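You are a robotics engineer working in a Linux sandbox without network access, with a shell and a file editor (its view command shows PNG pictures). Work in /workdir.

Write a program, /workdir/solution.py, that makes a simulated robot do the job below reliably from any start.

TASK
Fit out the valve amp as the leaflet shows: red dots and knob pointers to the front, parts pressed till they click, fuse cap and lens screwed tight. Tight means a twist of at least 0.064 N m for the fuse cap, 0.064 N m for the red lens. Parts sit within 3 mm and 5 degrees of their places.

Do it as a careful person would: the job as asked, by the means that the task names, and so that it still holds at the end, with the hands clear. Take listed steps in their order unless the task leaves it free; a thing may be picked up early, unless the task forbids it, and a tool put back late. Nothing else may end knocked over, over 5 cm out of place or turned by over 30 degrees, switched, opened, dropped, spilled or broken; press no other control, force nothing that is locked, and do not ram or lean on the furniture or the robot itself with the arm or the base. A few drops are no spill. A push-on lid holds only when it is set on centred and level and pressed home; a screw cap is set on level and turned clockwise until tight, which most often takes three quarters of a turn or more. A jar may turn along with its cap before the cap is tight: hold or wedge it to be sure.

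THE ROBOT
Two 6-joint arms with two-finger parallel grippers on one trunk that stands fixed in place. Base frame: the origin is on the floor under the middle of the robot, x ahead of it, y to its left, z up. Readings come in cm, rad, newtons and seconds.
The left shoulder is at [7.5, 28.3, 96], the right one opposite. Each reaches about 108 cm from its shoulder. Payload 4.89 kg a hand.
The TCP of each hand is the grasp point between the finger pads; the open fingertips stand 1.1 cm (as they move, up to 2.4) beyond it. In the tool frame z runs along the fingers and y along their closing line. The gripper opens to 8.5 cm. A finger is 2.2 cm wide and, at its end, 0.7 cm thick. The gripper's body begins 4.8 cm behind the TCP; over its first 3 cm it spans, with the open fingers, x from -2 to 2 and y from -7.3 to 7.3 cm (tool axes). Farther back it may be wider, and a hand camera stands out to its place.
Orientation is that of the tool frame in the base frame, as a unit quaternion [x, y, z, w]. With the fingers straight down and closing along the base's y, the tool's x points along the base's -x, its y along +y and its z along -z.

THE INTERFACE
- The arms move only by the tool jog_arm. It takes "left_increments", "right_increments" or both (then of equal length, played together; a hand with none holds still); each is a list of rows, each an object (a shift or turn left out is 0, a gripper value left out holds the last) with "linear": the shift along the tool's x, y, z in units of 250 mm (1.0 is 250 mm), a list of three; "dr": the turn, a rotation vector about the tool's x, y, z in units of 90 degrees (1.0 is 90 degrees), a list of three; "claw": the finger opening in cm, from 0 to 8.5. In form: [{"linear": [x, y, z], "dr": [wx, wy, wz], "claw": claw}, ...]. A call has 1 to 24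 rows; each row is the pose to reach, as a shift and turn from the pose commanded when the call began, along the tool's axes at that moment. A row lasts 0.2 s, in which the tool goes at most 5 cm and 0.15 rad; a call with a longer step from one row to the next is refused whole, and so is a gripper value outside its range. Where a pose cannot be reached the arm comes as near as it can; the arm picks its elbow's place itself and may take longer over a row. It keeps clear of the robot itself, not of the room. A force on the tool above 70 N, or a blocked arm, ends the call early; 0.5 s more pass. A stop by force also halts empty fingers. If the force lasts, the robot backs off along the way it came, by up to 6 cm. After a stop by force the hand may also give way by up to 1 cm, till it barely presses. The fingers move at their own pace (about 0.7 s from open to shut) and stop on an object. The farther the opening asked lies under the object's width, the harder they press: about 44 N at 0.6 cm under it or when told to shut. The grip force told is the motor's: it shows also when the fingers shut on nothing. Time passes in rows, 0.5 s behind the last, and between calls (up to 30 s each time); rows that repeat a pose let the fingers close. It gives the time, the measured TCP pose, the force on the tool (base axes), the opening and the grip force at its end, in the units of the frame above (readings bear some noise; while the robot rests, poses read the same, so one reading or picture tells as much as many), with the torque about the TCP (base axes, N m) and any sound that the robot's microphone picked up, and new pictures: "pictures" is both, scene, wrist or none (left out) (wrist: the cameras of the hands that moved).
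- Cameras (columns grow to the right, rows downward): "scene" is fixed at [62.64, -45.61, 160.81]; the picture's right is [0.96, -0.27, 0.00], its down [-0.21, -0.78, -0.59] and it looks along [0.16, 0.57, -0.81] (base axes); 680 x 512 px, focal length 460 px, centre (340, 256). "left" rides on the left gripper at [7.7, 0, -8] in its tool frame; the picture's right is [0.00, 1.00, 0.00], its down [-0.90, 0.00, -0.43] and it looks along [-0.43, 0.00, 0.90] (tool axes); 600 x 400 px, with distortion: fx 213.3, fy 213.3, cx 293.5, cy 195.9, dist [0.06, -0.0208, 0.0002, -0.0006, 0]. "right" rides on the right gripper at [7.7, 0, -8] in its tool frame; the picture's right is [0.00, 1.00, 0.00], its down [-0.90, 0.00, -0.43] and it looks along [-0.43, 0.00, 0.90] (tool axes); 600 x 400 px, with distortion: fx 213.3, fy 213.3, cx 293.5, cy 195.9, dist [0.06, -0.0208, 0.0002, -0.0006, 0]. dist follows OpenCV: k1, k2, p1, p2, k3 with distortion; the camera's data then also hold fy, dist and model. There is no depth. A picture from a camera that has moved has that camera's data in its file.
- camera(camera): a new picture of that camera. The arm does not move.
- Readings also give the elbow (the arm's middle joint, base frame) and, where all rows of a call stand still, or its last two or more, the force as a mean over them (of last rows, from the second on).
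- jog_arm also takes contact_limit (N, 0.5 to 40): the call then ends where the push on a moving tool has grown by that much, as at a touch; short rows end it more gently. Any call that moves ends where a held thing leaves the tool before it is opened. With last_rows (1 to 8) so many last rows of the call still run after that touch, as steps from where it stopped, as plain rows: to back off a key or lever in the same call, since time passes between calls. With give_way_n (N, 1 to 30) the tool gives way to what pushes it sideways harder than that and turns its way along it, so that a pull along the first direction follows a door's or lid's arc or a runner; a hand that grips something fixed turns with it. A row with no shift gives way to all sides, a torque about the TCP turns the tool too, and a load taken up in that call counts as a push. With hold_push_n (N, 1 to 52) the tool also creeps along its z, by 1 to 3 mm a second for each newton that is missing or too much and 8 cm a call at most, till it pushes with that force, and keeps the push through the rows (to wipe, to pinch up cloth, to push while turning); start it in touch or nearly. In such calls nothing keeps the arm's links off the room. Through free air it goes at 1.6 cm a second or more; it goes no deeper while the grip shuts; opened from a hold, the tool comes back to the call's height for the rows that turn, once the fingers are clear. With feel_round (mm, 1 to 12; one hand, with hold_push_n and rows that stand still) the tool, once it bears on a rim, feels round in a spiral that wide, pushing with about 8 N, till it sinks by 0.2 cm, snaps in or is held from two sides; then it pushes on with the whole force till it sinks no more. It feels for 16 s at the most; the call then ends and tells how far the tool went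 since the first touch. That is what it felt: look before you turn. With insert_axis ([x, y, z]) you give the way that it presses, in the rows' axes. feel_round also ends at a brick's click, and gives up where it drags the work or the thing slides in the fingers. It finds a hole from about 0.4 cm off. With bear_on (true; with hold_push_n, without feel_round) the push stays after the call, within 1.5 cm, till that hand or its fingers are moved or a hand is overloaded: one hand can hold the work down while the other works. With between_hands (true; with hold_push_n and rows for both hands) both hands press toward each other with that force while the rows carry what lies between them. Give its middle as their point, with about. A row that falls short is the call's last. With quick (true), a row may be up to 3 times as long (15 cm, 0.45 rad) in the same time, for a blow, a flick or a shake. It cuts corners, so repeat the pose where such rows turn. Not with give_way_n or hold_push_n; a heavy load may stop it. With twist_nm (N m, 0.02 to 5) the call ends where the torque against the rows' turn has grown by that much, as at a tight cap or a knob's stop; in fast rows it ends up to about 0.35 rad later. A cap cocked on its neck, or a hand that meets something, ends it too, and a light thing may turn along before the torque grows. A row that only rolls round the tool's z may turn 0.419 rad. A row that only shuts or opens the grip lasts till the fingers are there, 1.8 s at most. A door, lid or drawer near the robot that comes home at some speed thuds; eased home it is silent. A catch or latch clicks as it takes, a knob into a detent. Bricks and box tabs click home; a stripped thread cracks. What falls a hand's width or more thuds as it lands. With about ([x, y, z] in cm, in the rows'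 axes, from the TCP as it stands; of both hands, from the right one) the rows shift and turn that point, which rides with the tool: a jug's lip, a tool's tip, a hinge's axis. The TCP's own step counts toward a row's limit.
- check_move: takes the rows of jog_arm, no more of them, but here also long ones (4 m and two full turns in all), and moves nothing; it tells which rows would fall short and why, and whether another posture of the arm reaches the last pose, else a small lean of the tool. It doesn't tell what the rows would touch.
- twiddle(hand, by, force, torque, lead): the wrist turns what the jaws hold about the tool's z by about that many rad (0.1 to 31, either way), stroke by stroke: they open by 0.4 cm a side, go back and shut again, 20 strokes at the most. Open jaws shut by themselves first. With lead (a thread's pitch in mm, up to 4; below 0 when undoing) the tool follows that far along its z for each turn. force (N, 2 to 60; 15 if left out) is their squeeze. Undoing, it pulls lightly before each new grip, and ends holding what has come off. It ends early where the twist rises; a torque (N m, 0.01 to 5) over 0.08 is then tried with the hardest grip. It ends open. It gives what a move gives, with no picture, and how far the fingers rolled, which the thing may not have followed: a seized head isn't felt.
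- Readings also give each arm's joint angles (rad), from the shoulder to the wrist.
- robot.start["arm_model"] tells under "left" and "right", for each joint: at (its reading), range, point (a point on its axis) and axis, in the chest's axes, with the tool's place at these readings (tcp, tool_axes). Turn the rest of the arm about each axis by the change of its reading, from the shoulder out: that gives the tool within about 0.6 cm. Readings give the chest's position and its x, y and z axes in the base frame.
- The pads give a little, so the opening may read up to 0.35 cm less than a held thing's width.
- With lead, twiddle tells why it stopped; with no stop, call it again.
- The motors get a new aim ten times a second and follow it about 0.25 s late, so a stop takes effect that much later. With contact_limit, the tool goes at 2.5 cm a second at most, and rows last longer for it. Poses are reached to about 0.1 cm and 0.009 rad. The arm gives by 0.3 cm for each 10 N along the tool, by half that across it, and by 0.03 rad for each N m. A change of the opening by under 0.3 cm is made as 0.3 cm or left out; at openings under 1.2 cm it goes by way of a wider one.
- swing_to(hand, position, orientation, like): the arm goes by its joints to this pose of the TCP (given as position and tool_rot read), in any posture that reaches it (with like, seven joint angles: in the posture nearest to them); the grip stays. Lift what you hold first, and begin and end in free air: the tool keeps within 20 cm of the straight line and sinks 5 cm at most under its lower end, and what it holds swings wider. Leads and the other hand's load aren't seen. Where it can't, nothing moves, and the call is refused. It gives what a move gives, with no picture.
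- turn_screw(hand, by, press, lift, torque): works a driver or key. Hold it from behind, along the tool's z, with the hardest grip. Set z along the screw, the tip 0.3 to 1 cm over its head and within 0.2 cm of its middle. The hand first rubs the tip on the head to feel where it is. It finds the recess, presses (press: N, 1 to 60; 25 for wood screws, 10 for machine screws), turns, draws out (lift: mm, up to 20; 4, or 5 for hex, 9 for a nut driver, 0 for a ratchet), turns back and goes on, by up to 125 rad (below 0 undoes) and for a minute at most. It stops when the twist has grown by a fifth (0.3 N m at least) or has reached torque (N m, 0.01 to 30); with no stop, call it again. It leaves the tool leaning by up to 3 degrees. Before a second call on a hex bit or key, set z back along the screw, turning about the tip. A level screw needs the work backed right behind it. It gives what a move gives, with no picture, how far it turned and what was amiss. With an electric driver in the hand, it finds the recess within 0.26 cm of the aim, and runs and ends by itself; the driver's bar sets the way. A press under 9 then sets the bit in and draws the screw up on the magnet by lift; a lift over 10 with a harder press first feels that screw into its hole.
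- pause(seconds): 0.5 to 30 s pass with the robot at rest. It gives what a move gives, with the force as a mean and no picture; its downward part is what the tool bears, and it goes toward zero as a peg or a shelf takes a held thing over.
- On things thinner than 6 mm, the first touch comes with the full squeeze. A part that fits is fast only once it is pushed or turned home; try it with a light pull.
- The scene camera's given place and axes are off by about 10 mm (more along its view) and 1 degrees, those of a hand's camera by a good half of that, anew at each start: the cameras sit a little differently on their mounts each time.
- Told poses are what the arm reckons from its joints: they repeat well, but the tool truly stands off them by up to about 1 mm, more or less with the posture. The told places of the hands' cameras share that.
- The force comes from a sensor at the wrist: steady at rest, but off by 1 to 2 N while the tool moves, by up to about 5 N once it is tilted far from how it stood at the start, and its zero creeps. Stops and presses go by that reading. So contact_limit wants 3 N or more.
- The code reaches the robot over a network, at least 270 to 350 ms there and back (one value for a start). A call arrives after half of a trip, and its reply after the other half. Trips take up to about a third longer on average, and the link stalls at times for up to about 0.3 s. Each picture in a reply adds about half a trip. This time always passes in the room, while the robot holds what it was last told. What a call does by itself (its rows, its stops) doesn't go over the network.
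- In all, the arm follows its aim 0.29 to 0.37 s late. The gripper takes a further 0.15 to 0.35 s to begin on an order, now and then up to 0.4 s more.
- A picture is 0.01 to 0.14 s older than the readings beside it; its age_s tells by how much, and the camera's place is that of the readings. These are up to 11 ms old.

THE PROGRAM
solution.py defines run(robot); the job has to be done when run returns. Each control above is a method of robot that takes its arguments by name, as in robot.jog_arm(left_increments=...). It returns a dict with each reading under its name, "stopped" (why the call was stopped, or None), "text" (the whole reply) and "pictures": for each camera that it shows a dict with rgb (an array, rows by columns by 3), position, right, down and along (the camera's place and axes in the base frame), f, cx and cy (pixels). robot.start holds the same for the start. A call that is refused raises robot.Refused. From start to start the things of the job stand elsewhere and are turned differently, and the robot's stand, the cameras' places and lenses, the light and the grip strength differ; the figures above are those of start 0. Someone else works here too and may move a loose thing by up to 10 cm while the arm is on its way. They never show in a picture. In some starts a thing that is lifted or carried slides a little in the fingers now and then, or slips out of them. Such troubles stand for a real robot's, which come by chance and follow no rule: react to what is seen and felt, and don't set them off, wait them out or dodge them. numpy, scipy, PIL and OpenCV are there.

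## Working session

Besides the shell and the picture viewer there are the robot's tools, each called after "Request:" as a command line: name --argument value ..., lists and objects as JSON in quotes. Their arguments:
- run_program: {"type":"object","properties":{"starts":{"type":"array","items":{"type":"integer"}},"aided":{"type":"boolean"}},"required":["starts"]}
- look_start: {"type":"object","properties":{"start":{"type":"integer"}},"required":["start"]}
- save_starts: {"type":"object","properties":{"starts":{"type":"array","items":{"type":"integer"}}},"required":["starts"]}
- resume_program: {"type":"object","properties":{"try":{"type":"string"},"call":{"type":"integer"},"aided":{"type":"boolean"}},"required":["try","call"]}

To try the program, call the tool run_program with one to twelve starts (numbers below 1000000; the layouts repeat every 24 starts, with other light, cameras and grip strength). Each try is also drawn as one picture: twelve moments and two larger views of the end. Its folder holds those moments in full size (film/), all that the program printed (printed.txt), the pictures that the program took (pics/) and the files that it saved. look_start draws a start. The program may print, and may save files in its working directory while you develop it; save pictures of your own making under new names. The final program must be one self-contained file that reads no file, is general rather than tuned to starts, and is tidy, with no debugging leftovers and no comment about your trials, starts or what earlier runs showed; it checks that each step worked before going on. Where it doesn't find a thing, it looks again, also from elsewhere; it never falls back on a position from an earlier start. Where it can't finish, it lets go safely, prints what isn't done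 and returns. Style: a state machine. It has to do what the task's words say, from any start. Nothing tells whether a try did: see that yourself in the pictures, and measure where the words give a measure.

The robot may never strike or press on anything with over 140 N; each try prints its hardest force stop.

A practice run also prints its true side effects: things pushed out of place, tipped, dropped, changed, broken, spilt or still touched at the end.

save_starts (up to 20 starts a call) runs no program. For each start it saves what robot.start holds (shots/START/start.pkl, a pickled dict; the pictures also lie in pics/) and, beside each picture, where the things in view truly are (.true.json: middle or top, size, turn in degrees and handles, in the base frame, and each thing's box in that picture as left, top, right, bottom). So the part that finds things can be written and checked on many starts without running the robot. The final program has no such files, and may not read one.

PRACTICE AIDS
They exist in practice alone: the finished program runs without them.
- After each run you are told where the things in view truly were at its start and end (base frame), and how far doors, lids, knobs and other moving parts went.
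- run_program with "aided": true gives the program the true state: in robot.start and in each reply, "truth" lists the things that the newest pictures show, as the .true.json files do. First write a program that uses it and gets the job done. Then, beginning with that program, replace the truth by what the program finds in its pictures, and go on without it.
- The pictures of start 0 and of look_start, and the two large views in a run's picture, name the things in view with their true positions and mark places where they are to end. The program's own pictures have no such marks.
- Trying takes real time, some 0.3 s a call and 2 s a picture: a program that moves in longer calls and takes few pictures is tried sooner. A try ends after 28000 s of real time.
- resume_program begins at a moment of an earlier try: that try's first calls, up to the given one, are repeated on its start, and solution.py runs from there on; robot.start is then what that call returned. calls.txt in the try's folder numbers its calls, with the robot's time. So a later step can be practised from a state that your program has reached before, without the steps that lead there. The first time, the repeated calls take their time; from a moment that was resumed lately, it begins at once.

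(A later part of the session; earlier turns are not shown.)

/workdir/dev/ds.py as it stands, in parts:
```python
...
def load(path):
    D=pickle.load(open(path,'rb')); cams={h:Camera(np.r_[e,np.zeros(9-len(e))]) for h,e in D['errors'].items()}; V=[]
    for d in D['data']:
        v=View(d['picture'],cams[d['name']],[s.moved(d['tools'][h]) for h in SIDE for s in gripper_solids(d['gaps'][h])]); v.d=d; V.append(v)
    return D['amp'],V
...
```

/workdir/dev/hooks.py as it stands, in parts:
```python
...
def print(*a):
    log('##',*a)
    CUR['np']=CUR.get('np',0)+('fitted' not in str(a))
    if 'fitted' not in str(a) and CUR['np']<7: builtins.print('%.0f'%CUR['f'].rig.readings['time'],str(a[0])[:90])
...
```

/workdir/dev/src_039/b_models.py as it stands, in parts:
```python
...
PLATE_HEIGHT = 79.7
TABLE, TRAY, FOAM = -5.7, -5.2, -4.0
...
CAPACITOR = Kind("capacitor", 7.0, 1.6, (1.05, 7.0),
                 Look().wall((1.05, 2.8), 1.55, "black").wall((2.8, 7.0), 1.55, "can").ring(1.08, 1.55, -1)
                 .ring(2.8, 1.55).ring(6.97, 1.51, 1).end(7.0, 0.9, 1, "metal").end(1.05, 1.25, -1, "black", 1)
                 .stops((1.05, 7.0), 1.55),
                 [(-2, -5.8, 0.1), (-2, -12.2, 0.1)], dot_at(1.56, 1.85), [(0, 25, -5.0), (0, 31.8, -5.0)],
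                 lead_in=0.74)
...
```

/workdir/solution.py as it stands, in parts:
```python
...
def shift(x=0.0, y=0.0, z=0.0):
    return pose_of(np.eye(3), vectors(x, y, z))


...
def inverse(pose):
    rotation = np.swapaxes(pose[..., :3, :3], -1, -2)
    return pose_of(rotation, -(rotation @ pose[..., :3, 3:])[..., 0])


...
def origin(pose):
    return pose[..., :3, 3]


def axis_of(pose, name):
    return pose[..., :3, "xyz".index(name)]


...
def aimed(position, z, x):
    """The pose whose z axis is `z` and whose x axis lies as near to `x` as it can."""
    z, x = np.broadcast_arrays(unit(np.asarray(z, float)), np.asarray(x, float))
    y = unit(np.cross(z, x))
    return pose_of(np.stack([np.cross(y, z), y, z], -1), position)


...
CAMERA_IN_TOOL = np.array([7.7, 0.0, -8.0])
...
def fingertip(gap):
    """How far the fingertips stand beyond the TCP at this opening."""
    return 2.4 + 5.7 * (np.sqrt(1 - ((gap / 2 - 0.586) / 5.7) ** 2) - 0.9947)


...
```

```bash
cd /workdir && cat dev/pics.py dev/lastpics.py; cat dev/replay.py | head -30; ls runs/040_start201/pics | sed -n 1,6p; python - <<'E'
import json,glob,numpy as np
for run in ('040_start201',):
    for f in sorted(glob.glob(f'runs/{run}/pics/*.json')):
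        d=json.load(open(f))
        n=f.split('/')[-1]
        if 45<int(n[:3])<90: print(n,np.round(d['position'],1),np.round(d['along'],2),d.get('time'))
E
```

```text
import sys,glob,cv2,numpy as np
d,scale,cols=sys.argv[1],float(sys.argv[2]),int(sys.argv[3]); ims=[]
for n in sys.argv[4:]:
    p=glob.glob(f'runs/{d}/pics/{int(n):03d}_*.png')[0]
    im=cv2.resize(cv2.imread(p)[::-1,::-1],None,fx=scale,fy=scale,interpolation=cv2.INTER_AREA); cv2.putText(im,n,(4,16),0,.55,(0,255,255),2); ims.append(im)
while len(ims)%cols: ims.append(np.zeros_like(ims[0]))
cv2.imwrite('v/a.png',np.vstack([np.hstack(ims[i:i+cols]) for i in range(0,len(ims),cols)]))
import sys,glob,json,cv2,numpy as np,re
def sheet(ims,cols,out='v/a.png'):
    while len(ims)%cols: ims.append(np.zeros_like(ims[0]))
    cv2.imwrite(out,np.vstack([np.hstack(ims[i:i+cols]) for i in range(0,len(ims),cols)]))
ims=[]
for d in sys.argv[2:]:
    P=sorted(glob.glob(f'runs/{d}/pics/*.png'),key=lambda p:int(p.split('/')[-1].split('_')[0]))
    for i in eval(sys.argv[1]):
        im=cv2.imread(P[i])[::-1,::-1].copy(); cv2.putText(im,d+' '+P[i].split('/')[-1],(4,16),0,.55,(0,255,255),2); ims.append(im)
sheet(ims,3)
exec(open('/workdir/dev/ds.py').read())
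import json,os
from PIL import Image
def loadpics(d,upto=9999):
    cams={n:Camera() for n in ('scene','left','right')}; V={}
    mount=None
    for p in sorted(glob.glob(f'/workdir/runs/{d}/pics/*.png')):
        n,name=os.path.basename(p)[:-4].split('_'); n=int(n)
        if n>upto: break
        pic=json.load(open(p[:-4]+'.json')); pic['rgb']=np.array(Image.open(p).convert('RGB'))
        told=aimed(pic['position'],pic['along'],pic['right'])
        if name=='scene': V[n,name]=View(pic,cams[name],[]); continue
        mount=aimed(CAMERA_IN_TOOL,[-0.43,0,0.90],[0,1,0]); tool=told@inverse(mount)
        V[n,name]=View(pic,cams[name],[s.moved(tool) for s in gripper_solids(8.5)],tool)
    b=Bench(); b.amp=guess_amp([v for (n,_),v in V.items() if n==0])
    S=[(k,v) for k,v in V.items() if k[0]>0][:16]; sight=[]
    for k,v in S[:6]:
        dots,px=match_dots(v,b.amp,b.solids(),4.5)
        if len(dots)>=5:
            sight.append((v,dots,px)); b.amp=adjust(b.amp,sight,[c for c in (cams['left'],cams['right']) if any(s[0].camera is c for s in sight)])
    C=[cams['left'],cams['right']]
    for reach in (1.8,.6):
        sg=[(v,*match_dots(v,b.amp,b.solids(),reach)) for _,v in S]
        for _,v in S: v.relocate()
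        sg=[(v,*match_dots(v,b.amp,b.solids(),reach)) for _,v in S]
        b.amp=adjust(b.amp,[o for o in sg if len(o[1])>=3],C)
    for v in V.values(): v.relocate()
    for c in C: c.grey=tray_grey([v for _,v in S if v.camera is c],b.amp,b.solids())
    return b,{k[0]:v for k,v in V.items() if k[0]>0}
000_left.json
000_left.png
000_right.json
000_right.png
000_scene.json
000_scene.png
046_right.json [ 63. -32. 100.] [ 0.45  0.31 -0.84] None
051_left.json [59.7 41.3 96.8] [ 0.66  0.01 -0.75] None
055_left.json [ 78.3  43.6 103.7] [ 0.2  -0.03 -0.98] None
058_left.json [ 75.8  52.2 101.2] [ 0.16  0.1  -0.98] None
062_left.json [58.5 57.7 98. ] [ 0.54  0.13 -0.83] None
066_left.json [ 54.6  41.5 100.5] [ 0.41 -0.01 -0.91] None
071_right.json [ 66.4 -14.3  95.9] [ 0.49 -0.29 -0.82] None
075_right.json [ 66.4 -31.2  95.8] [ 0.48  0.3  -0.82] None
078_right.json [63.  -9.6 87.8] [ 0.72 -0.31 -0.62] None
082_right.json [ 64.8 -21.6  90. ] [ 0.45  0.44 -0.78] None
087_left.json [56.8 30.9 90. ] [ 0.4   0.43 -0.81] None
```

```bash
cd /workdir && cat src/f_planning.py && sed -n 1,110p src/d_bench.py
```

```text
# ---------------------------------------------------------------- planning grasps

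BACK_OFF, SET_DOWN_COST = 5.0, 3.0


@dataclass
class Plan:
    """One move of a part: `grasp` is the tool's pose in the part's frame, `target` where the part goes,
    and `width` what the fingers are to close on."""
    cost: float
    hand: str = None
    grasp: np.ndarray = None
    target: Part = None
    width: float = None


@lru_cache(None)
def turns_of(kind):
    """The angles about its axis at which a part can be gripped: the cage and a knob only by their flats."""
    return np.arange(0, 360, 180) if kind is CAGE else np.arange(15, 360, 30) if kind is KNOB else np.arange(0, 360, 15)


def contact_of(kind, grips, offset=0):
    """How much of the part's length is between the pads at each grip; none where it is in the gripper's way."""
    tip, axis = fingertip(kind.width), vectors(offset, 0, np.linspace(*kind.body, 60))
    x, _, z = np.moveaxis((axis - origin(grips)[:, None]) @ grips[:, :3, :3], -1, 0)
    touching = (np.abs(x) < 1.05) & (z < tip - 0.1) & (z > tip - 3.6)
    room = clearance(place_balls(grips, gripper_balls(kind.width + 0.8)), [kind.solid])
    return touching.mean(1) * np.ptp(kind.body) * (room > 0.3)


def pad_grips(kind):
    """Grips that have a good length of the part between the pads."""
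    tilts = [0, 180] + [sign * tilt for sign in (-1, 1) for tilt in (15, 30, 38, 45, 53, 60, 75, 90, 105, 120, 135)]
    heights = np.linspace(kind.body[0] + 0.25, kind.body[1] - 0.25, int(np.clip(np.ptp(kind.body) / 0.6, 3, 7)))
    offsets = np.linspace(-6, 6, 7) if kind is CAGE else [0]
    tilt, height, bite, offset = grid(tilts, heights, (0.25, 0.6, 1.0, 1.4), offsets)
    grips = shift(offset, 0, height) @ turn("y", tilt) @ POINTING_DOWN @ shift(z=bite - fingertip(kind.width))
    contact = contact_of(kind, grips, offset[:, None])
    good = contact > min(1.0, 0.5 * np.ptp(kind.body))
    cost = np.maximum(2.4 - contact, 0) + 0.12 * np.abs(offset) + 0.15 / bite
    return grips[good], tilt[good], cost[good]


def corner_grips(kind):
    """Last resorts for a tiny part that has fallen over: the fingers' corners reach just past its axis."""
    tilt, height = grid([sign * tilt for sign in (-1, 1) for tilt in (38, 45, 90, 120, 127)],
                        np.linspace(-0.6, kind.body[1] - 0.4, 8))
    side, corner = np.sign(tilt), np.where(np.abs(tilt) > 90, -1.1, 1.1)
    grips = (shift((0.04 - 0.85 * kind.radius) * side, 0, height) @ turn("y", tilt) @ POINTING_DOWN
             @ shift(corner * side, 0, -fingertip(kind.width)))
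    contact = contact_of(kind, grips)
    good = contact > 0.45 * kind.radius
    return grips[good], tilt[good], 7 - contact[good]


@lru_cache(None)
def grips_of(kind):
    """The ways to pinch a part across its axis: tool poses by grip and turn, and each grip's tilt and cost."""
    grips, tilt, cost = map(np.concatenate, zip(pad_grips(kind), *[corner_grips(kind)] * (kind in TINY)))
    return turn("z", turns_of(kind)) @ grips[:, None], tilt, cost


class Planner:
    """Chooses hands, grasps and, where a part can't go to its seat in one move, places to set it down."""

    def __init__(self, bench):
        self.bench, self.hands, self.boldness = bench, list(SIDE), 0.0

    def strain(self, hand, gap, tools, rise, solids, least=0.08):
        """How awkward it is to come to, and go from, each of these tool poses; infinite where it can't be done."""
        if len(tools) > 1 and tools.size > 16 * 1500:
            size = max(len(tools) * 16 * 1200 // tools.size, 1)
            return in_batches(lambda some: self.strain(hand, gap, some, rise, solids, least), tools, size)
        cost = np.full(tools.shape[:-2], np.inf)
        lean = angle(axis_of(tools, "z"), -UP)
        these = np.flatnonzero(lean < 63)
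        tools = tools.reshape(-1, 4, 4)[these]
        postures, slack = posture_for(hand, np.array([tools, tools @ shift(z=-BACK_OFF), shift(z=rise) @ tools]))
        slack, balls = slack.min(0), gripper_balls(gap)
        good = np.flatnonzero(slack > 0.7)
        close = clearance(place_balls(tools[good], balls), solids, 1) - least
        good, close = good[close > 0], close[close > 0]
        ways = [shift(z=up) @ tools[good] for up in np.arange(0.8, rise, 1.6)]
        ways += [tools[good] @ shift(z=-back) for back in (1.5, 3.2, BACK_OFF)]
        room = clearance(place_balls(np.array(ways), balls), solids, 1).min(0)
        room = np.minimum(room, clearance(arm_at(hand, postures[0, good])[1], solids, 2) - 1) - least
        cost.flat[these[good]] = np.where(room > 0, (lean.flat[these[good]] / 30) ** 2 + 1.5 / slack[good]
                                          + 0.15 / (close + 0.08) + 0.3 / (np.abs(room) + 0.08), np.inf)
        return cost

    def strains(self, part, but, wanted=None):
        """The strain by hand, grip and turn for a part that rests, or is to rest, like this."""
        grasps, _, base = grips_of(part.kind)
        solids, rise = self.bench.obstacles(but), self.bench.rise(part, but)
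        costs = np.full((len(self.hands),) + grasps.shape[:2], np.inf)
        for i, hand in enumerate(self.hands):
            these = np.s_[:] if wanted is None else wanted[i]
            costs[i, these] = self.strain(hand, part.kind.width + 0.6, part.pose @ grasps[these], rise, solids)
        return costs + base[:, None] / 2 + self.boldness * RANDOM.uniform(size=costs.shape)

    def at_seat(self, seat, but):
        """Strains at the seat, for grips that can press or screw and that show the hand's camera the mark."""
        kind, tilt = seat.kind, grips_of(seat.kind)[1]
        steep = np.abs(tilt) <= (0 if kind in SCREWED else 45)
        costs = self.strains(seat, but, [steep] * len(self.hands)) + (tilt[:, None] / 30) ** 2
        if kind.mark:
            away = np.abs(wrap(turns_of(kind)))
            costs += np.where(away <= (15 if kind is KNOB else 30), (away / 20) ** 2, np.inf) + (tilt[:, None] < 0)
        return costs

    def move(self, part, source, target, there, same_turn=False):
        """The cheapest move to the target; the part is turned about its axis as suits the arm, unless `same_turn`."""
        kind = part.kind
        costs = source + (there if same_turn else there.min(2, keepdims=True))
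        hand, grip, start = np.unravel_index(costs.argmin(), costs.shape)
        turned = turns_of(kind)[start if same_turn else there[hand, grip].argmin()] - turns_of(kind)[start]
        target = replace(target, pose=target.pose @ turn("z", turned))
        return Plan(costs.min(), self.hands[hand], grips_of(kind)[0][grip, start], target, kind.width)

    def plan(self, part, seat):
        """The first move of the cheapest way to bring the part to its seat. A mark is only read on a standing part."""
        kind = part.kind
        source, onward = self.strains(part, part), self.at_seat(seat, part)
        best = self.move(part, source, seat, onward, True) if part.marked else (
            Plan(np.inf) if kind.mark else self.move(part, source, seat, onward))
        onward, facing = onward.min(2), kind.mark and part.stance in (UPRIGHT, IN_HOLE)
        for moves, stance in enumerate((UPRIGHT,) if kind is CAGE else (UPRIGHT, LYING, LYING), 1):
            if best.cost < (moves + 1) * SET_DOWN_COST or np.isinf(source.min()):
                break
            wanted = np.isfinite(source.min(2)) | np.isfinite(onward) | (stance == UPRIGHT)
            nearer = onward + (np.inf if kind.mark and stance == UPRIGHT else 0)
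            for stand in self.bench.stands(kind, stance, part):
                there = self.strains(stand, part, wanted)
                there += (there.min(2) + onward).min() + SET_DOWN_COST + stand_cost(stand)
                nearer = np.minimum(nearer, there.min(2))
                option = self.move(part, source, stand, there, facing and stance == UPRIGHT)
                turned = facing and angle(axis_of(stand.pose, "x"), axis_of(part.pose, "x")) > 40
                elsewhere = stand.stance != part.stance or length(stand.middle - part.middle) > 1
                if option.cost < best.cost and (turned or elsewhere):
                    best = option
            onward = nearer
        return best

    def rescue(self, part):
        """A move that frees a part from a tight place, by a grip with little room or from end to end."""
        kind, solids, rise = part.kind, self.bench.obstacles(part), self.bench.rise(part, part)

        def across(rows):
            height, bite = np.mean(kind.body) + rows[:, 1] * np.ptp(kind.body) / 2, 0.65 + 0.35 * rows[:, 3]
            return (turn("z", 180 * rows[:, 0]) @ shift(z=height) @ turn("y", 150 * rows[:, 2]) @ POINTING_DOWN
                    @ shift(z=bite - fingertip(kind.width)))

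        def endwise(rows):
            return (shift(z=kind.height / 2) @ turn("z", 180 * rows[:, 0]) @ turn("x", 90)
                    @ turn("z", 180 * (rows[:, 2] > 0)) @ turn("y", 90)
                    @ shift(0.25 * kind.radius * rows[:, 1], 0, 0.5 + 0.4 * rows[:, 3] - fingertip(kind.height)))

        best, flat_ended = Plan(np.inf), kind.body == (0, kind.height)
        ways = [(across, kind.width)] + [(endwise, kind.height)] * flat_ended
        for hand, (grasps, width) in product(self.hands, ways):
            def merit(rows):
                rows = np.clip(rows, -1, 1)
                return 0.5 * rows[:, 3] - self.strain(hand, width + 0.5, part.pose @ grasps(rows), rise, solids, -0.15)

            rows = RANDOM.uniform(-1, 1, (60000, 4))
            rows, merits = climb(merit, rows[np.argsort(-merit(rows))[:6]], 0.05)
            if -merits.max() < best.cost:
                grasp = grasps(np.clip(rows, -1, 1))[merits.argmax()]
                plan = self.put_aside(hand, Part(kind, inverse(grasp)), width, part)
                best = min(best, replace(plan, cost=plan.cost / 2 - merits.max()), key=lambda plan: plan.cost)
        return best

    def put_aside(self, hand, held, width, but=None, rather=UPRIGHT):
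        """The easiest place to set down a part as the hand holds it, if possible in the stance `rather`.

        If need be, it is laid down with the fingers meeting the ground a little before it does."""
        kind, grasp, solids, best = held.kind, inverse(held.pose), self.bench.obstacles(but), Plan(np.inf)
        for stance in (UPRIGHT,) if kind is CAGE else (UPRIGHT, LYING):
            degrees, short = grid(np.arange(0, 360, 180 if kind is CAGE else 10), (0, 0.4) if stance == LYING else (0,))
            for stand in self.bench.stands(kind, stance, but):
                if but and length(stand.middle - but.middle) < 2:
                    continue
                poses = shift(z=short) @ stand.pose @ turn("z", degrees)
                costs = self.strain(hand, width + 0.6, poses @ grasp, self.bench.rise(stand, but), solids) + 6 * short
                costs += (stance != rather) * 2 * SET_DOWN_COST + stand_cost(stand) + self.boldness * RANDOM.uniform()
                if costs.min() < best.cost:
                    best = Plan(costs.min(), hand, grasp, replace(stand, pose=poses[costs.argmin()]), width)
        return best

    def free_rolls(self, hand, tool, gap):
        """How far, back and forth, the tool can roll where it is."""
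        rolls = np.arange(-102, 103, 3)
        tools = tool @ turn("z", rolls)
        room = clearance(place_balls(shift(z=0.2) @ tools, gripper_balls(gap)), self.bench.obstacles())
        blocked = rolls[(posture_for(hand, tools)[1] < 0.7) | (room < 0.35)]
        first, last = blocked[blocked < 0].max(initial=-99) + 3, blocked[blocked > 0].min(initial=99) - 3
        spare = max(last - first - 100, 0) / (last - first + 1e-9)
        return first * (1 - spare), last * (1 - spare)

    def opening(self, width, tool, but=None):
        """How far to open the fingers around a part: they stay as far from other things as from it."""
        solids, way_in = self.bench.obstacles(but), tool @ shift(z=-np.array([0, 0.7, 1.5, 3]))
        tightest = np.minimum(clearance(place_balls(way_in, gripper_balls(width + 0.55)), solids) - 0.03, 0.3)
        for margin in (0.9, 0.7, 0.55, 0.42):
            balls = gripper_balls(width + 2 * margin)
            if (clearance(place_balls(shift(z=margin) @ tool, balls), solids) > 0.7 * margin
                    and (clearance(place_balls(way_in, balls), solids) > tightest).all()):
                return width + 2 * margin
        return width + 0.55


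def stand_cost(stand):
    """A part that is stood up on the amp could fall off it, and one at the tray's front could fall off the table.

    A small valve's glass shows better on the foam than on the tray."""
    if stand.kind is CAGE or stand.stance != UPRIGHT:
        return 4 * (stand.kind is SMALL_VALVE and level_at(stand.spot) < TRAY + 0.5)
    return 5 * (level_at(stand.spot) > FOAM + 1) + 0.3 * max(stand.kind.height - 9 - stand.spot[0], 0)


# ---------------------------------------------------------------- what is known of the bench

UPRIGHT, LYING, INVERTED, IN_HOLE = range(4)
CELL, CORNER, CELLS = 0.25, np.array([-26.0, -56.0]), (232, 464)
FAINT, PLAIN = 0.17, 0.34


@dataclass(eq=False)
class Part:
    """A part with its pose. `spot` tells how it rests (see `resting`), `merit` how well it was seen
    there, `lead` how much better than with its ends swapped, `marked` whether the pose's x axis is known
    to point at its dot or pointer, and `misses` how often a hand has failed to take it from there."""
    kind: Kind
    pose: np.ndarray
    spot: np.ndarray = None
    merit: float = 0.0
    lead: float = 1.0
    marked: bool = False
    misses: int = 0

    @property
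    def stance(self):
        return self.spot[3]

    @property
    def middle(self):
        return place(self.pose, [self.kind.height / 2 * UP])[0]

    @property
    def solid(self):
        return self.kind.solid.moved(self.pose)

    @property
    def balls(self):
        return place_balls(self.pose, self.kind.balls)

    def overlaps(self, other):
        depth = -min(clearance(self.balls, [other.solid]), clearance(other.balls, [self.solid]))
        return depth > min(0.5, self.kind.radius)


@lru_cache(None)
def rest_map(radius, rolling):
    """How high a disc (or, if `rolling`, the lowest point of a ball) rests at each cell of the amp's frame."""
    if radius:
        cells = int(radius / CELL)
        away = CELL * np.hypot(*np.ogrid[-cells:cells + 1, -cells:cells + 1])
        bulge = (np.sqrt(np.maximum(radius ** 2 - away ** 2, 0)) - radius) * rolling
        return grey_dilation(rest_map(0, False), footprint=away <= radius, structure=bulge)
    points = vectors(*(CORNER[:, None, None] + CELL * np.indices(CELLS)), 0)
    heights = np.full(CELLS, TABLE, np.float32)
    for solid in AMP_SOLIDS + TRAY_SOLIDS:
        under = solid.distance(points + origin(solid.pose) * UP) <= 0
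        heights[under] = np.maximum(heights[under], origin(solid.pose)[2] + solid.half[2])
    return heights


def level_at(points, radius=0, rolling=False):
    cells = np.clip((points[..., :2] - CORNER) / CELL, 0, np.array(CELLS) - 1)
    return sample(rest_map(radius, rolling), cells[..., ::-1])


def resting(kind, spots):
    """Poses, in the amp's frame, for spots: rows of x, y, heading, stance, extra height and extra pitch."""
    x, y, yaw, stance, rise, pitch = np.asarray(spots, float).T
    centre, arm = vectors(x, y, 0), 0.3 * kind.height
    points = np.array([centre + offset * outward(yaw) for offset in (-arm, 0, arm)])
    rolled, below = level_at(points, kind.radius, True), level_at(centre)
    tail, middle, head = np.where(rolled > below + 2.5, below, rolled)
    slope = np.clip(np.degrees(np.arctan2(head - tail, 2 * arm)), -15, 15) * (middle < (head + tail) / 2 + 0.3)
    foot = level_at(centre + kind.radius * outward(yaw + 90)) if kind is CAGE else level_at(centre, 0.4)
    holes, sunk = np.array([*kind.holes, *kind.seats]), stance == IN_HOLE
    foot[sunk] = holes[length(centre[sunk, None, :2] - holes[:, :2]).argmin(1), 2]
    z = np.where(stance == LYING, np.maximum(middle, (head + tail) / 2) + kind.radius, foot + kind.height / 2)
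    tip = np.select([stance == LYING, stance == INVERTED], [90 - slope, 180]) + pitch
    return shift(x, y, z + rise) @ turn("z", yaw) @ turn("y", tip) @ shift(z=-kind.height / 2)


def flipped(spot):
    """The same spot with the part's ends swapped."""
    x, y, yaw, stance, rise, pitch = spot
    if stance == LYING:
        return np.array([x, y, yaw + 180, stance, rise, -pitch])
    return np.array([x, y, yaw, {UPRIGHT: INVERTED, INVERTED: UPRIGHT, IN_HOLE: IN_HOLE}[stance], rise, pitch])


def oddness(kind, spots):
    """Loose parts are seldom on the amp or close behind it, or far from the holes that they come in."""
    astray = np.min([length(spots[..., :2] - hole[:2]) for hole in kind.holes] or [0], 0)
    return 0.1 * ((np.abs(spots[..., 0] - 0.7) < 11.7) & (np.abs(spots[..., 1]) < 16.5)) + 0.004 * astray


def least_merit(kind, spot):
    """The cage's bars are easily mimicked, and so is a cream knob on the amp's cream plate."""
    return FAINT * (1.75 if kind is CAGE else 2 if kind is KNOB and oddness(kind, spot) else 1)


def hole_spots(holes):
    return np.reshape([(x, y, 180, IN_HOLE, 0, 0) for x, y, _ in holes], (-1, 6))


def seat_spots(kind, seat):
    """A part that has dropped into its seat stands or leans there."""
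    yaw, pitch = np.c_[grid(range(0, 360, 45), (12, 36)), (180, 0)]
    x, y, _ = (seat + 0.3 * kind.height * np.sin(np.radians(pitch))[:, None] * outward(yaw)).T
    return vectors(x, y, yaw, IN_HOLE, 0.3, pitch)
```

```bash
cd /workdir && python - <<'E'
import json,glob,numpy as np
for run,lo,hi in (('040_start201',225,375),):
    T={int(l.split()[0]):l.split()[1] for l in open(f'runs/{run}/calls.txt')}
    for f in sorted(glob.glob(f'runs/{run}/pics/*.json')):
        d=json.load(open(f))
        n=f.split('/')[-1]
        if lo<int(n[:3])<hi: print(n[:-5],T[int(n[:3])],np.round(d['position'],1),np.round(d['along'],2))
E
sed -n 110,200p src/d_bench.py
```

```text
230_left 463.6 [ 66.6 -14.2  95.9] [ 0.42 -0.42 -0.8 ]
233_left 468.9 [ 66.1 -30.8  95.8] [ 0.59  0.3  -0.75]
238_left 475.7 [ 76.2 -22.7  97. ] [-0.18  0.   -0.98]
243_left 486.2 [ 77.6 -22.6  92.3] [-0.18 -0.01 -0.98]
249_left 499.6 [ 82.2  18.  107.4] [ 0.    0.18 -0.98]
261_left 521.1 [78.8 48.  90.3] [-0.3   0.49 -0.82]
264_left 528.6 [65.8 55.5 93.5] [ 0.28  0.19 -0.94]
267_left 532.5 [59.3 56.2 90.4] [ 0.63  0.2  -0.75]
271_left 540.1 [75.1 54.9 91.4] [-0.3   0.12 -0.95]
276_left 547.8 [71.7 56.3 87.9] [-0.3   0.12 -0.95]
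280_left 555.6 [64.7 35.2 81.4] [ 0.91  0.25 -0.34]
290_left 574.2 [67.7 45.8 92.8] [ 0.54 -0.26 -0.8 ]
293_left 584.1 [67.7 31.  92.8] [ 0.45  0.38 -0.81]
296_left 589.5 [74.6 45.8 92.6] [ 0.11 -0.42 -0.9 ]
302_left 599.3 [74.6 45.8 87.6] [ 0.11 -0.42 -0.9 ]
306_left 606.6 [66.7  7.7 94.8] [ 0.43 -0.   -0.9 ]
317_left 625.0 [66.8  8.  93.1] [ 0.43 -0.02 -0.9 ]
327_left 638.5 [56.8 30.8 90.3] [ 0.4   0.45 -0.8 ]
330_left 645.1 [56.8 41.1 93.4] [ 0.37  0.21 -0.9 ]
334_left 651.8 [57.9 51.7 90.1] [ 0.33 -0.46 -0.82]
337_left 655.7 [57.7 38.6 91.9] [ 0.26  0.08 -0.96]
342_left 661.5 [58.9 41.1 87.8] [ 0.26  0.08 -0.96]
350_left 674.3 [52.7 37.5 97.6] [ 0.51  0.2  -0.83]
353_left 684.4 [59.4 52.8 98.5] [ 0.29 -0.2  -0.94]
356_left 688.9 [63.4 29.8 99.6] [ 0.29  0.19 -0.94]
359_left 692.2 [75.7 43.6 99.8] [-0.23 -0.03 -0.97]
362_left 697.7 [52.3 40.4 97.6] [ 0.42  0.15 -0.89]
365_left 703.2 [63.3 52.8 98.7] [ 0.18 -0.21 -0.96]
368_left 713.1 [62.6 27.7 98.2] [ 0.3   0.41 -0.86]
372_left 718.7 [76.9 42.4 99.6] [-0.13 -0.02 -0.99]

class Bench:
    """The amp, the leaflet and the parts, as far as they are known. Fitted parts are in the amp's frame.

    `unseen` is the room in which there may be parts that have not been found yet, and `backdrop`
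    shows the bench without its parts."""

    def __init__(self):
        self.amp, self.leaflet, self.unseen = None, None, CLUTTER_ZONE
        self.loose, self.fitted, self.backdrop = [], [], []

    def solids(self, but=None):
        solids = [solid.moved(self.amp) for solid in AMP_SOLIDS + TRAY_SOLIDS + [part.solid for part in self.fitted]]
        return solids + [part.solid for part in self.loose if part is not but] + [self.leaflet] * bool(self.leaflet)

    def guards(self):
        """Room that the arms keep out of because of what may be in it."""
        guards = [WALL] + [LEAFLET_ZONE] * (not self.leaflet) + [self.unseen] * bool(self.unseen)
        return [solid.moved(self.amp) for solid in guards]

    def obstacles(self, but=None):
        return self.solids(but) + self.guards()

    def evidence(self, views, but=None):
        solids = self.solids(but)
        return [Evidence(view, solids) for view in views]

    def keep_backdrop(self, views):
        """Keep these views with the parts blanked out, to tell a lost part from the bench's own patterns."""
        blanks = [replace(part.solid, half=part.solid.half + 0.8) for part in self.loose]
        self.backdrop = [Evidence(view, self.solids() + blanks) for view in views]

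    def mimicry(self, kind, poses, blur=0, stride=1):
        """How much the bench itself looks like a part at these poses."""
        return 0.8 * np.maximum(judge(kind, poses, self.backdrop, blur, stride) - 0.04, 0)

    def missing(self, kind):
        return len(kind.seats) - sum(part.kind is kind for part in self.loose + self.fitted)

    def has_room(self, part):
        """Whether the part is clear of the fitted ones, but for one that it covers in its seat."""
        part = replace(part, pose=inverse(self.amp) @ part.pose)
        others = [other for other in self.fitted if part.stance != IN_HOLE or other.kind is part.kind]
        return not any(map(part.overlaps, others))

    def parts_at(self, kind, spots, merits=None):
        merits = np.zeros(len(spots)) if merits is None else merits
        return [Part(kind, *values) for values in zip(self.amp @ resting(kind, spots), spots, merits)]

    def seat(self, kind, place_on_amp):
        """The part as it is to sit, with its mark to the front."""
        return Part(kind, self.amp @ shift(*place_on_amp) @ turn("z", 90 if kind is CAGE else 180))

    def rise(self, part, but=None):
        """How far the part has to go straight up to be clear of what is around it."""
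        rises = np.arange(12, 1.9, -0.25)
        room = clearance(place_balls(shift(z=rises) @ part.pose, part.kind.balls), self.solids(but))
        return rises[np.minimum.accumulate(room) > 0.9].min(initial=rises[0])

    def stands(self, kind, stance, but=None):
        """Free places where a part can be set down, the roomiest first. It is never laid where it could roll off."""
        others = [part.solid for part in self.loose if part is not but]
        if stance == UPRIGHT and kind.holes:
            holes = self.parts_at(kind, hole_spots(kind.holes))
            return [part for part in holes if clearance(part.balls, others) > 0.4]
        headings = (0, 90) if stance == LYING or kind is CAGE else (180,)
        spots = vectors(*grid(np.arange(-11, 11.1, 0.5), np.arange(-38, 39), headings), stance, 0, 0)
        balls = place_balls(resting(kind, spots), kind.balls)
        ground = np.min([level_at(balls[..., :3] + 0.6 * out).min(1) for out in outward([0, 90, 180, 270])], 0)
        ground = np.minimum(ground, FOAM if stance == LYING else 0)
        flat = level_at(balls, 0.5 if kind is CAGE else 0.9).max(1) < ground + 0.05
        spots, balls = spots[flat], balls[flat]
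        balls[..., :3] = place(self.amp, balls[..., :3])
        room = np.minimum(clearance(balls, others, 4), clearance(balls + [0, 0, 4, 0], self.solids(but), 4))
        chosen = []
        for i in np.argsort(0.02 * spots[:, 0] - room):
            alike = spots[chosen][spots[chosen, 2] == spots[i, 2]]
            if room[i] > 1.2 and not (length(alike[:, :2] - spots[i, :2]) < 7).any():
                chosen.append(i)
        spots = spots[chosen[:12]]
        return self.parts_at(kind, np.r_[spots, spots + [0, 0, 180, 0, 0, 0]] if stance == LYING else spots)

    def find_leaflet(self, views):
        def poses(rows):
            return self.amp @ shift(rows[:, 0], rows[:, 1], TABLE) @ turn("z", 90 + rows[:, 2]) @ turn("x", rows[:, 3])

        evidence = self.evidence(views)
        rows = vectors(*grid(np.arange(13, 32), np.arange(-12, 16), np.arange(-24, 25, 3)), 30)
        rows = rows[np.argsort(-judge(LEAFLET, poses(rows), evidence, 4))[:10]]
        rows, merits = climb(lambda rows: judge(LEAFLET, poses(rows), evidence, 2), rows, [0.5, 0.5, 1.5, 2])
        if merits.max() > PLAIN:
```

```bash
cd /workdir && python dev/pics.py 040_start201 0.8 3 276 280 302 337 342 350 && cp v/a.png v/b.png && sed -n '338,350p' runs/040_start201/calls.txt; python dev/lastpics.py "[-1,-2,-6]" 040_start198 040_start202 040_start199 && python -c "
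import cv2
a=cv2.imread('v/a.png'); cv2.imwrite('v/a.png',cv2.resize(a,None,fx=.8,fy=.8,interpolation=cv2.INTER_AREA))"
```

```text
338 656.8 s jog_arm
339 657.1 s camera
340 660.0 s jog_arm
341 661.2 s jog_arm
342 661.5 s camera
343 664.4 s jog_arm
344 665.6 s jog_arm
345 666.0 s camera
346 669.4 s jog_arm
347 670.6 s jog_arm
348 670.9 s camera
349 673.1 s jog_arm
350 674.3 s jog_arm
```

View /workdir/v/b.png

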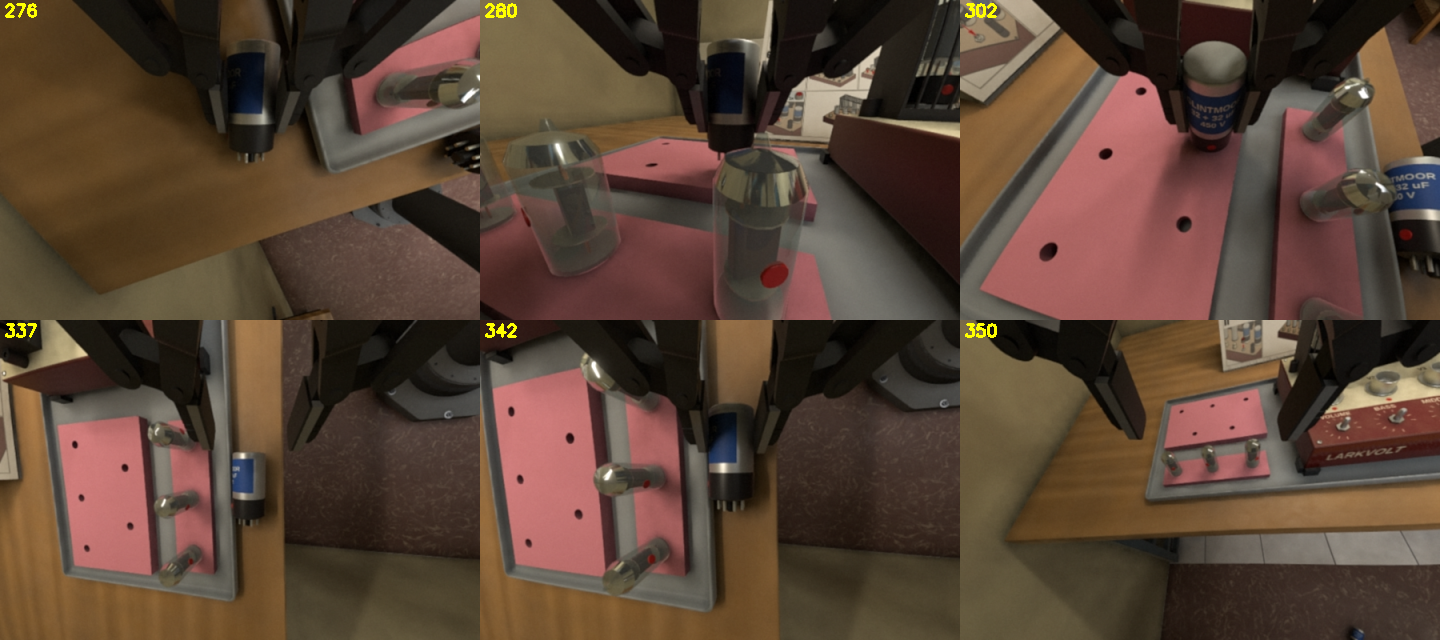

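View /workdir/v/a.png

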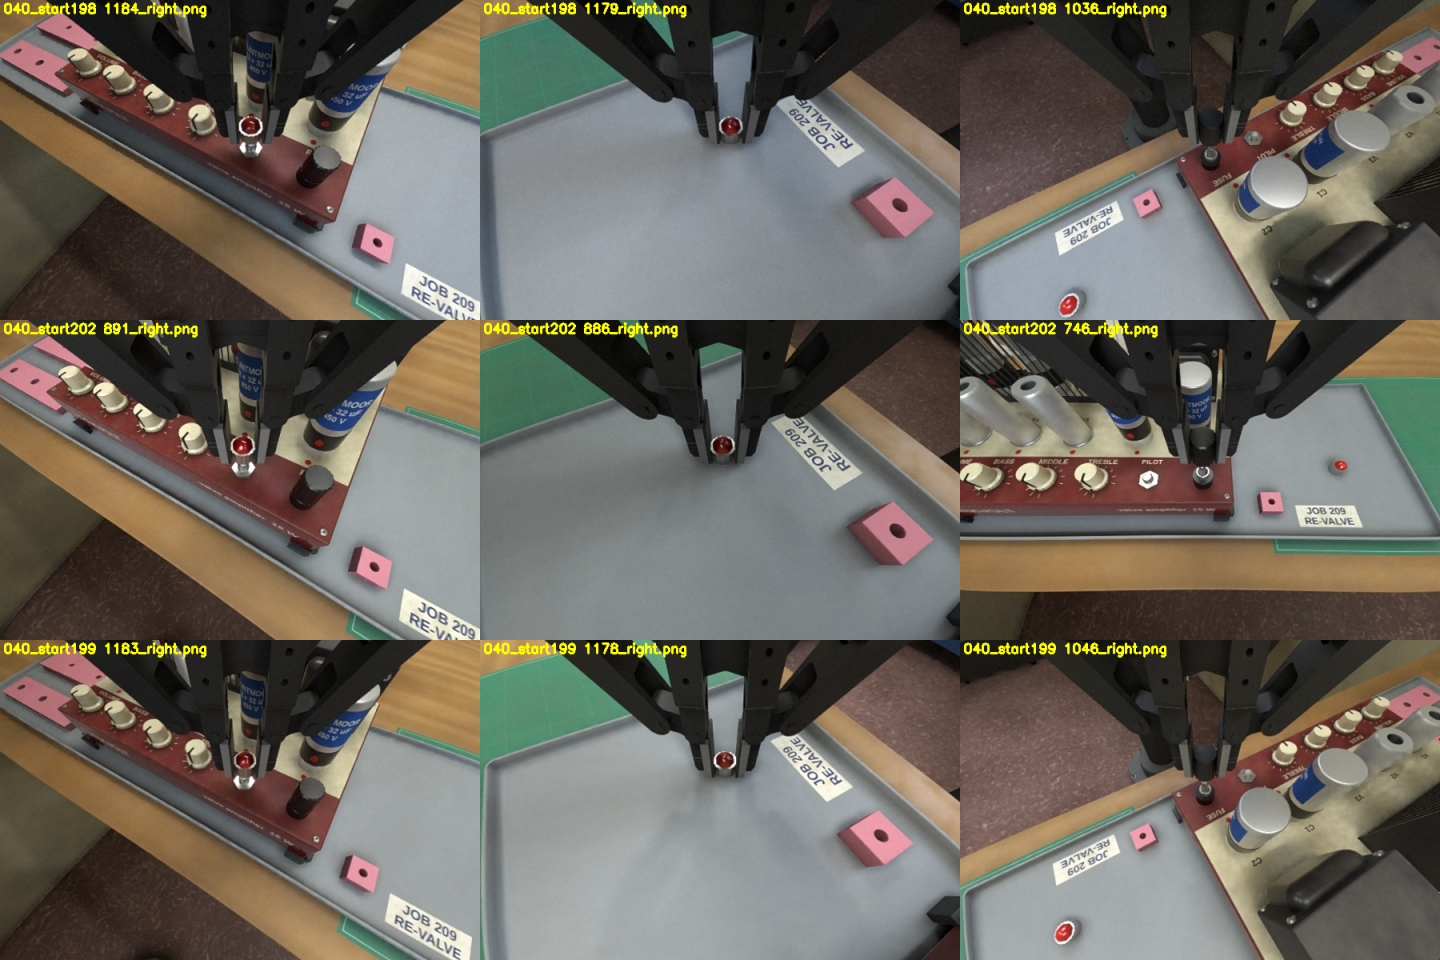

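```bash
cd /workdir && python - <<'E'
import json,glob,numpy as np
for run in ('037_start191',):
    L=[l.split() for l in open(f'runs/{run}/calls.txt')]
    T={int(l[0]):l[1] for l in L}
    for f in sorted(glob.glob(f'runs/{run}/pics/*.json')):
        d=json.load(open(f))
        n=f.split('/')[-1]
        if 235<int(n[:3])<345: print(n[:-5],T[int(n[:3])],np.round(d['position'],1),np.round(d['along'],2))
E
cat runs/037_start191/printed.txt; grep -h "DROP" runs/03[0-5]*/log.txt | cut -c1-110 | head -60
```

```text
250_left 516.4 [62.9 51.3 90.3] [ 0.4  -0.49 -0.77]
253_left 520.9 [62.  40.6 93.4] [ 0.32 -0.27 -0.91]
257_left 527.9 [62.3 30.3 90.2] [ 0.38  0.43 -0.82]
260_left 532.2 [63.1 43.2 91.6] [ 0.25 -0.05 -0.97]
265_left 540.1 [64.2 40.7 87.4] [ 0.27 -0.05 -0.96]
273_left 553.1 [55.3 43.6 97.6] [ 0.52 -0.05 -0.85]
276_left 556.8 [67.5 53.  98.6] [ 0.19 -0.32 -0.93]
279_left 563.2 [61.6 29.8 97.9] [ 0.34  0.18 -0.92]
282_left 569.0 [76.6 35.7 99.6] [-0.15  0.05 -0.99]
286_left 576.4 [55.2 43.7 97.4] [ 0.39 -0.01 -0.92]
289_left 580.0 [68.3 53.2 98.8] [ 0.22 -0.3  -0.93]
292_left 584.2 [62.8 28.5 97.6] [ 0.38  0.27 -0.88]
295_left 594.8 [77.6 36.2 99.4] [-0.16  0.03 -0.99]
298_left 599.0 [67.8 55.8 96.5] [ 0.61 -0.05 -0.79]
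301_left 602.9 [ 83.9  47.2 101.9] [ 0.43 -0.36 -0.83]
305_left 607.7 [77.2 45.  99.7] [ 0.46  0.09 -0.88]
308_left 611.8 [61.7 49.2 95.5] [ 0.57  0.14 -0.81]
311_left 619.9 [53.8 38.3 94.9] [ 0.67  0.38 -0.64]
314_left 624.5 [ 78.   36.3 101.7] [ 0.24 -0.54 -0.81]
317_left 630.0 [73.5  7.6 97.4] [ 0.43  0.13 -0.89]
320_left 636.1 [69.5  9.5 96. ] [ 0.56 -0.04 -0.83]
325_right 643.9 [ 51.7 -13.8  94.1] [ 0.73  0.12 -0.67]
328_right 649.1 [ 79.8 -20.6 102.3] [ 0.24  0.28 -0.93]
331_right 653.1 [ 84.6 -12.3  99.2] [ 0.57  0.03 -0.82]
334_right 656.9 [ 86.  -20.7  98.7] [ 0.55  0.04 -0.84]
337_right 667.0 [ 71.4 -30.1 100.3] [ 0.42  0.14 -0.9 ]
341_right 676.1 [67.1 -8.3 97.3] [ 0.54 -0.12 -0.83]
344_right 687.1 [ 74.6 -12.3 109. ] [ 0.31  0.2  -0.93]
power valve fitted
power valve fitted
rectifier fitted
cage fitted
carry: the left arm did not get through: stopped in row 3 (left hand): the held thing left the tool; the commanded pose is now the measured one
the capacitor is no longer where it was
capacitor fitted
can't find a capacitor
not done: capacitor, small valve, small valve, small valve, shield, shield, shield, knob, knob, knob, knob, fuse, fuse cap, lens
```

```bash
cd /workdir && python dev/pics.py 037_start191 0.8 3 260 265 273 ; grep -h "left the tool" runs/0[23][0-9]_*/printed.txt runs/040*/printed.txt | sed 's/; the comm.*//' | sed 's/.*\(carry\|lift\|enter\|recover\).*stopped in/\1/' | sort | uniq -c | sort -rn | head -20; for d in runs/03[0-7]_* runs/040_*; do grep -A1 -h "left the tool\|has slipped" $d/printed.txt | grep "no longer" | sed "s|^|$d |"; done | awk '{print $3,$4}' | sort | uniq -c
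```

```text
      2 carry row 5 (left hand): the held thing left the tool
      1 carry row 5 (right hand): the held thing left the tool
      1 carry row 3 (left hand): the held thing left the tool
      1 carry row 12 (right hand): the held thing left the tool
      3 capacitor is
      2 shield is
      1 the lens
```

View /workdir/v/a.png

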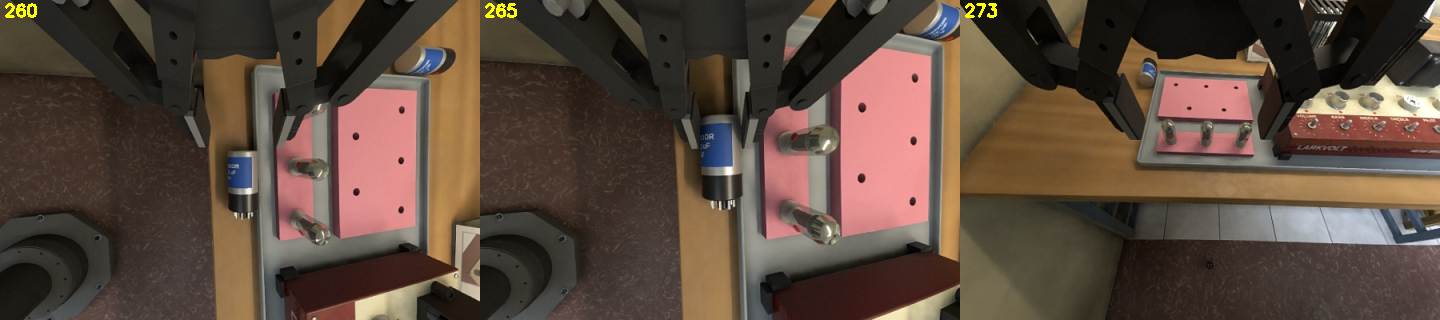

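```bash
cd /workdir && export OMP_NUM_THREADS=1 && cat > dev/strip.py <<'E'
import json,glob,numpy as np,sys
sys.path.insert(0,'/workdir')
from solution import *
mount=aimed(CAMERA_IN_TOOL,[-0.43,0,0.90],[0,1,0])
def toolof(run,n):
    d=json.load(open(glob.glob(f'runs/{run}/pics/{n:03d}_*.json')[0]))
    return aimed(d['position'],d['along'],d['right'])@inverse(mount)
if __name__=='__main__':
    print(CAPACITOR.width,CAPACITOR.body,CAPACITOR.height,fingertip(CAPACITOR.width),PLATE_HEIGHT,TABLE,TRAY,FOAM)
    for run,n in (('037_start191',265),('040_start201',342),('040_start201',276)):
        t=toolof(run,n); tip=t@shift(z=fingertip(CAPACITOR.width))
        print(run,n,origin(t).round(2),origin(tip).round(2),axis_of(t,'z').round(2),axis_of(t,'y').round(2))
E
python dev/strip.py; grep -n "def fingertip" -A32 src/*.py | cut -d- -f3- ; grep -n "TRAY_SOLIDS" -A10 src/b_models.py | head -30
```

```text
3.2 (1.05, 7.0) 7.0 2.3392922778775493 79.7 -5.7 -5.2 -4.0
037_start191 265 [67.18 43.7  77.14] [67.7  42.59 75.15] [ 0.22 -0.47 -0.85] [-0.96  0.03 -0.27]
040_start201 342 [61.61 38.47 77.35] [62.19 39.64 75.41] [ 0.25  0.5  -0.83] [ 0.96 -0.04  0.26]
040_start201 276 [71.64 56.33 76.8 ] [70.13 56.96 75.13] [-0.65  0.27 -0.71] [ 0.39  0.92 -0.  ]
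src/a_geometry.py:244:def fingertip(gap):
    """How far the fingertips stand beyond the TCP at this opening."""
    return 2.4 + 5.7 * (np.sqrt(1 - ((gap / 2 - 0.586) / 5.7) ** 2) - 0.9947)


@lru_cache(None)
def gripper_balls(gap):
    """Balls that cover the gripper and its camera, in the tool's frame."""
    y, z = gap / 2, fingertip(gap)
    finger = [(x, y + 0.35, z - 0.35, 0.35) for x in (-0.75, 0, 0.75)]
    finger += [(x, y + out, z - back, 0.1) for x in (-1, 1) for out, back in ((0.1, 0.1), (0.6, 0.1), (1.25, 0.9))]
    finger += [(x, y + 0.68, z - back, 0.68) for x in (-0.5, 0.5) for back in (1.2, 2.1, 3, 3.9)]
    finger += [(x, y + out, z - 5.1, 0.75) for x in (-0.65, 0.65) for out in (0.95, 1.8, 2.6)]
    for t in (0.3, 0.6, 0.9):
        finger += [(x, (1 - t) * (y + 0.95) + t * 1.3, (1 - t) * (z - 5.1) - t * 8.3, 0.8) for x in (-1.2, 1.2)]
        finger += [(0, (1 - t) * (y + 2.6) + t * 6, (1 - t) * (z - 5.1) - t * (8.5 - 0.26 * gap), 1.1)]
    body = [(0, y, -6.8, 2) for y in (-1, 1)] + [(0, y, -9, 2.7) for y in (-2, 2)]
    body += [(0, 0, -z, 4.1) for z in (12.8, 16, 19.5)] + [(-3.8, y, -10.3, 2.1) for y in (-0.7, 0.7)]
    body += [(8.2, 0, -9.3, 2), (5.5, 0, -11, 1.2)]
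    return np.array(finger + [(x, -y, z, r) for x, y, z, r in finger] + body)


def gripper_solids(gap):
    """What a hand's camera sees of its own gripper, in the tool's frame."""
    y, z = gap / 2, fingertip(gap)
    solids = [box((-2.1, 2.1), (-3, 3), (-10, -4.7))]
    for s in (-1, 1):
        solids += [box((-1.2, 1.2), (s * (y - 0.05), s * (y + 1.45)), (z - 4.4, z + 0.1)),
                   box((-1.5, 1.5), (s * y, s * (y + 3.4)), (z - 5.7, z - 4.2)),
                   box((-2.05, 2.05), (s * 0.6 * y, s * 7.3), (-8.5, z - 4.6))]
    return solids
21:TRAY_SOLIDS = [
22-    box((-30, 60), (-80, 80), (TABLE - 6, TABLE)), box((-12.6, 12.6), (-39.5, 39.5), (TABLE, TRAY)),
23-    *[box((12.2 * s, 12.7 * s), (-39.5, 39.5), (TABLE, -4.4)) for s in (-1, 1)],
24-    *[box((-12.6, 12.6), (39.1 * s, 39.6 * s), (TABLE, -4.4)) for s in (-1, 1)],
25-    *[box((8.4 * s, 10.8 * s), (14.4 * t, 16.8 * t), (TRAY, -4.0)) for s in (-1, 1) for t in (-1, 1)],
26-]
27-WALL = box((-200, 200), (59, 99), (-100, 100))
28-CLUTTER_ZONE = box((-25, 25), (-50, 56), (TABLE, 5.5))
29-FALLEN_CAGE_ZONE = box((-25, 25), (-50, 56), (TABLE, 12))
30-LEAFLET_ZONE = box((0, 10), (-26, 28), (0, 31)).moved(shift(13, 0, TABLE) @ turn("y", 30))
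31-
```

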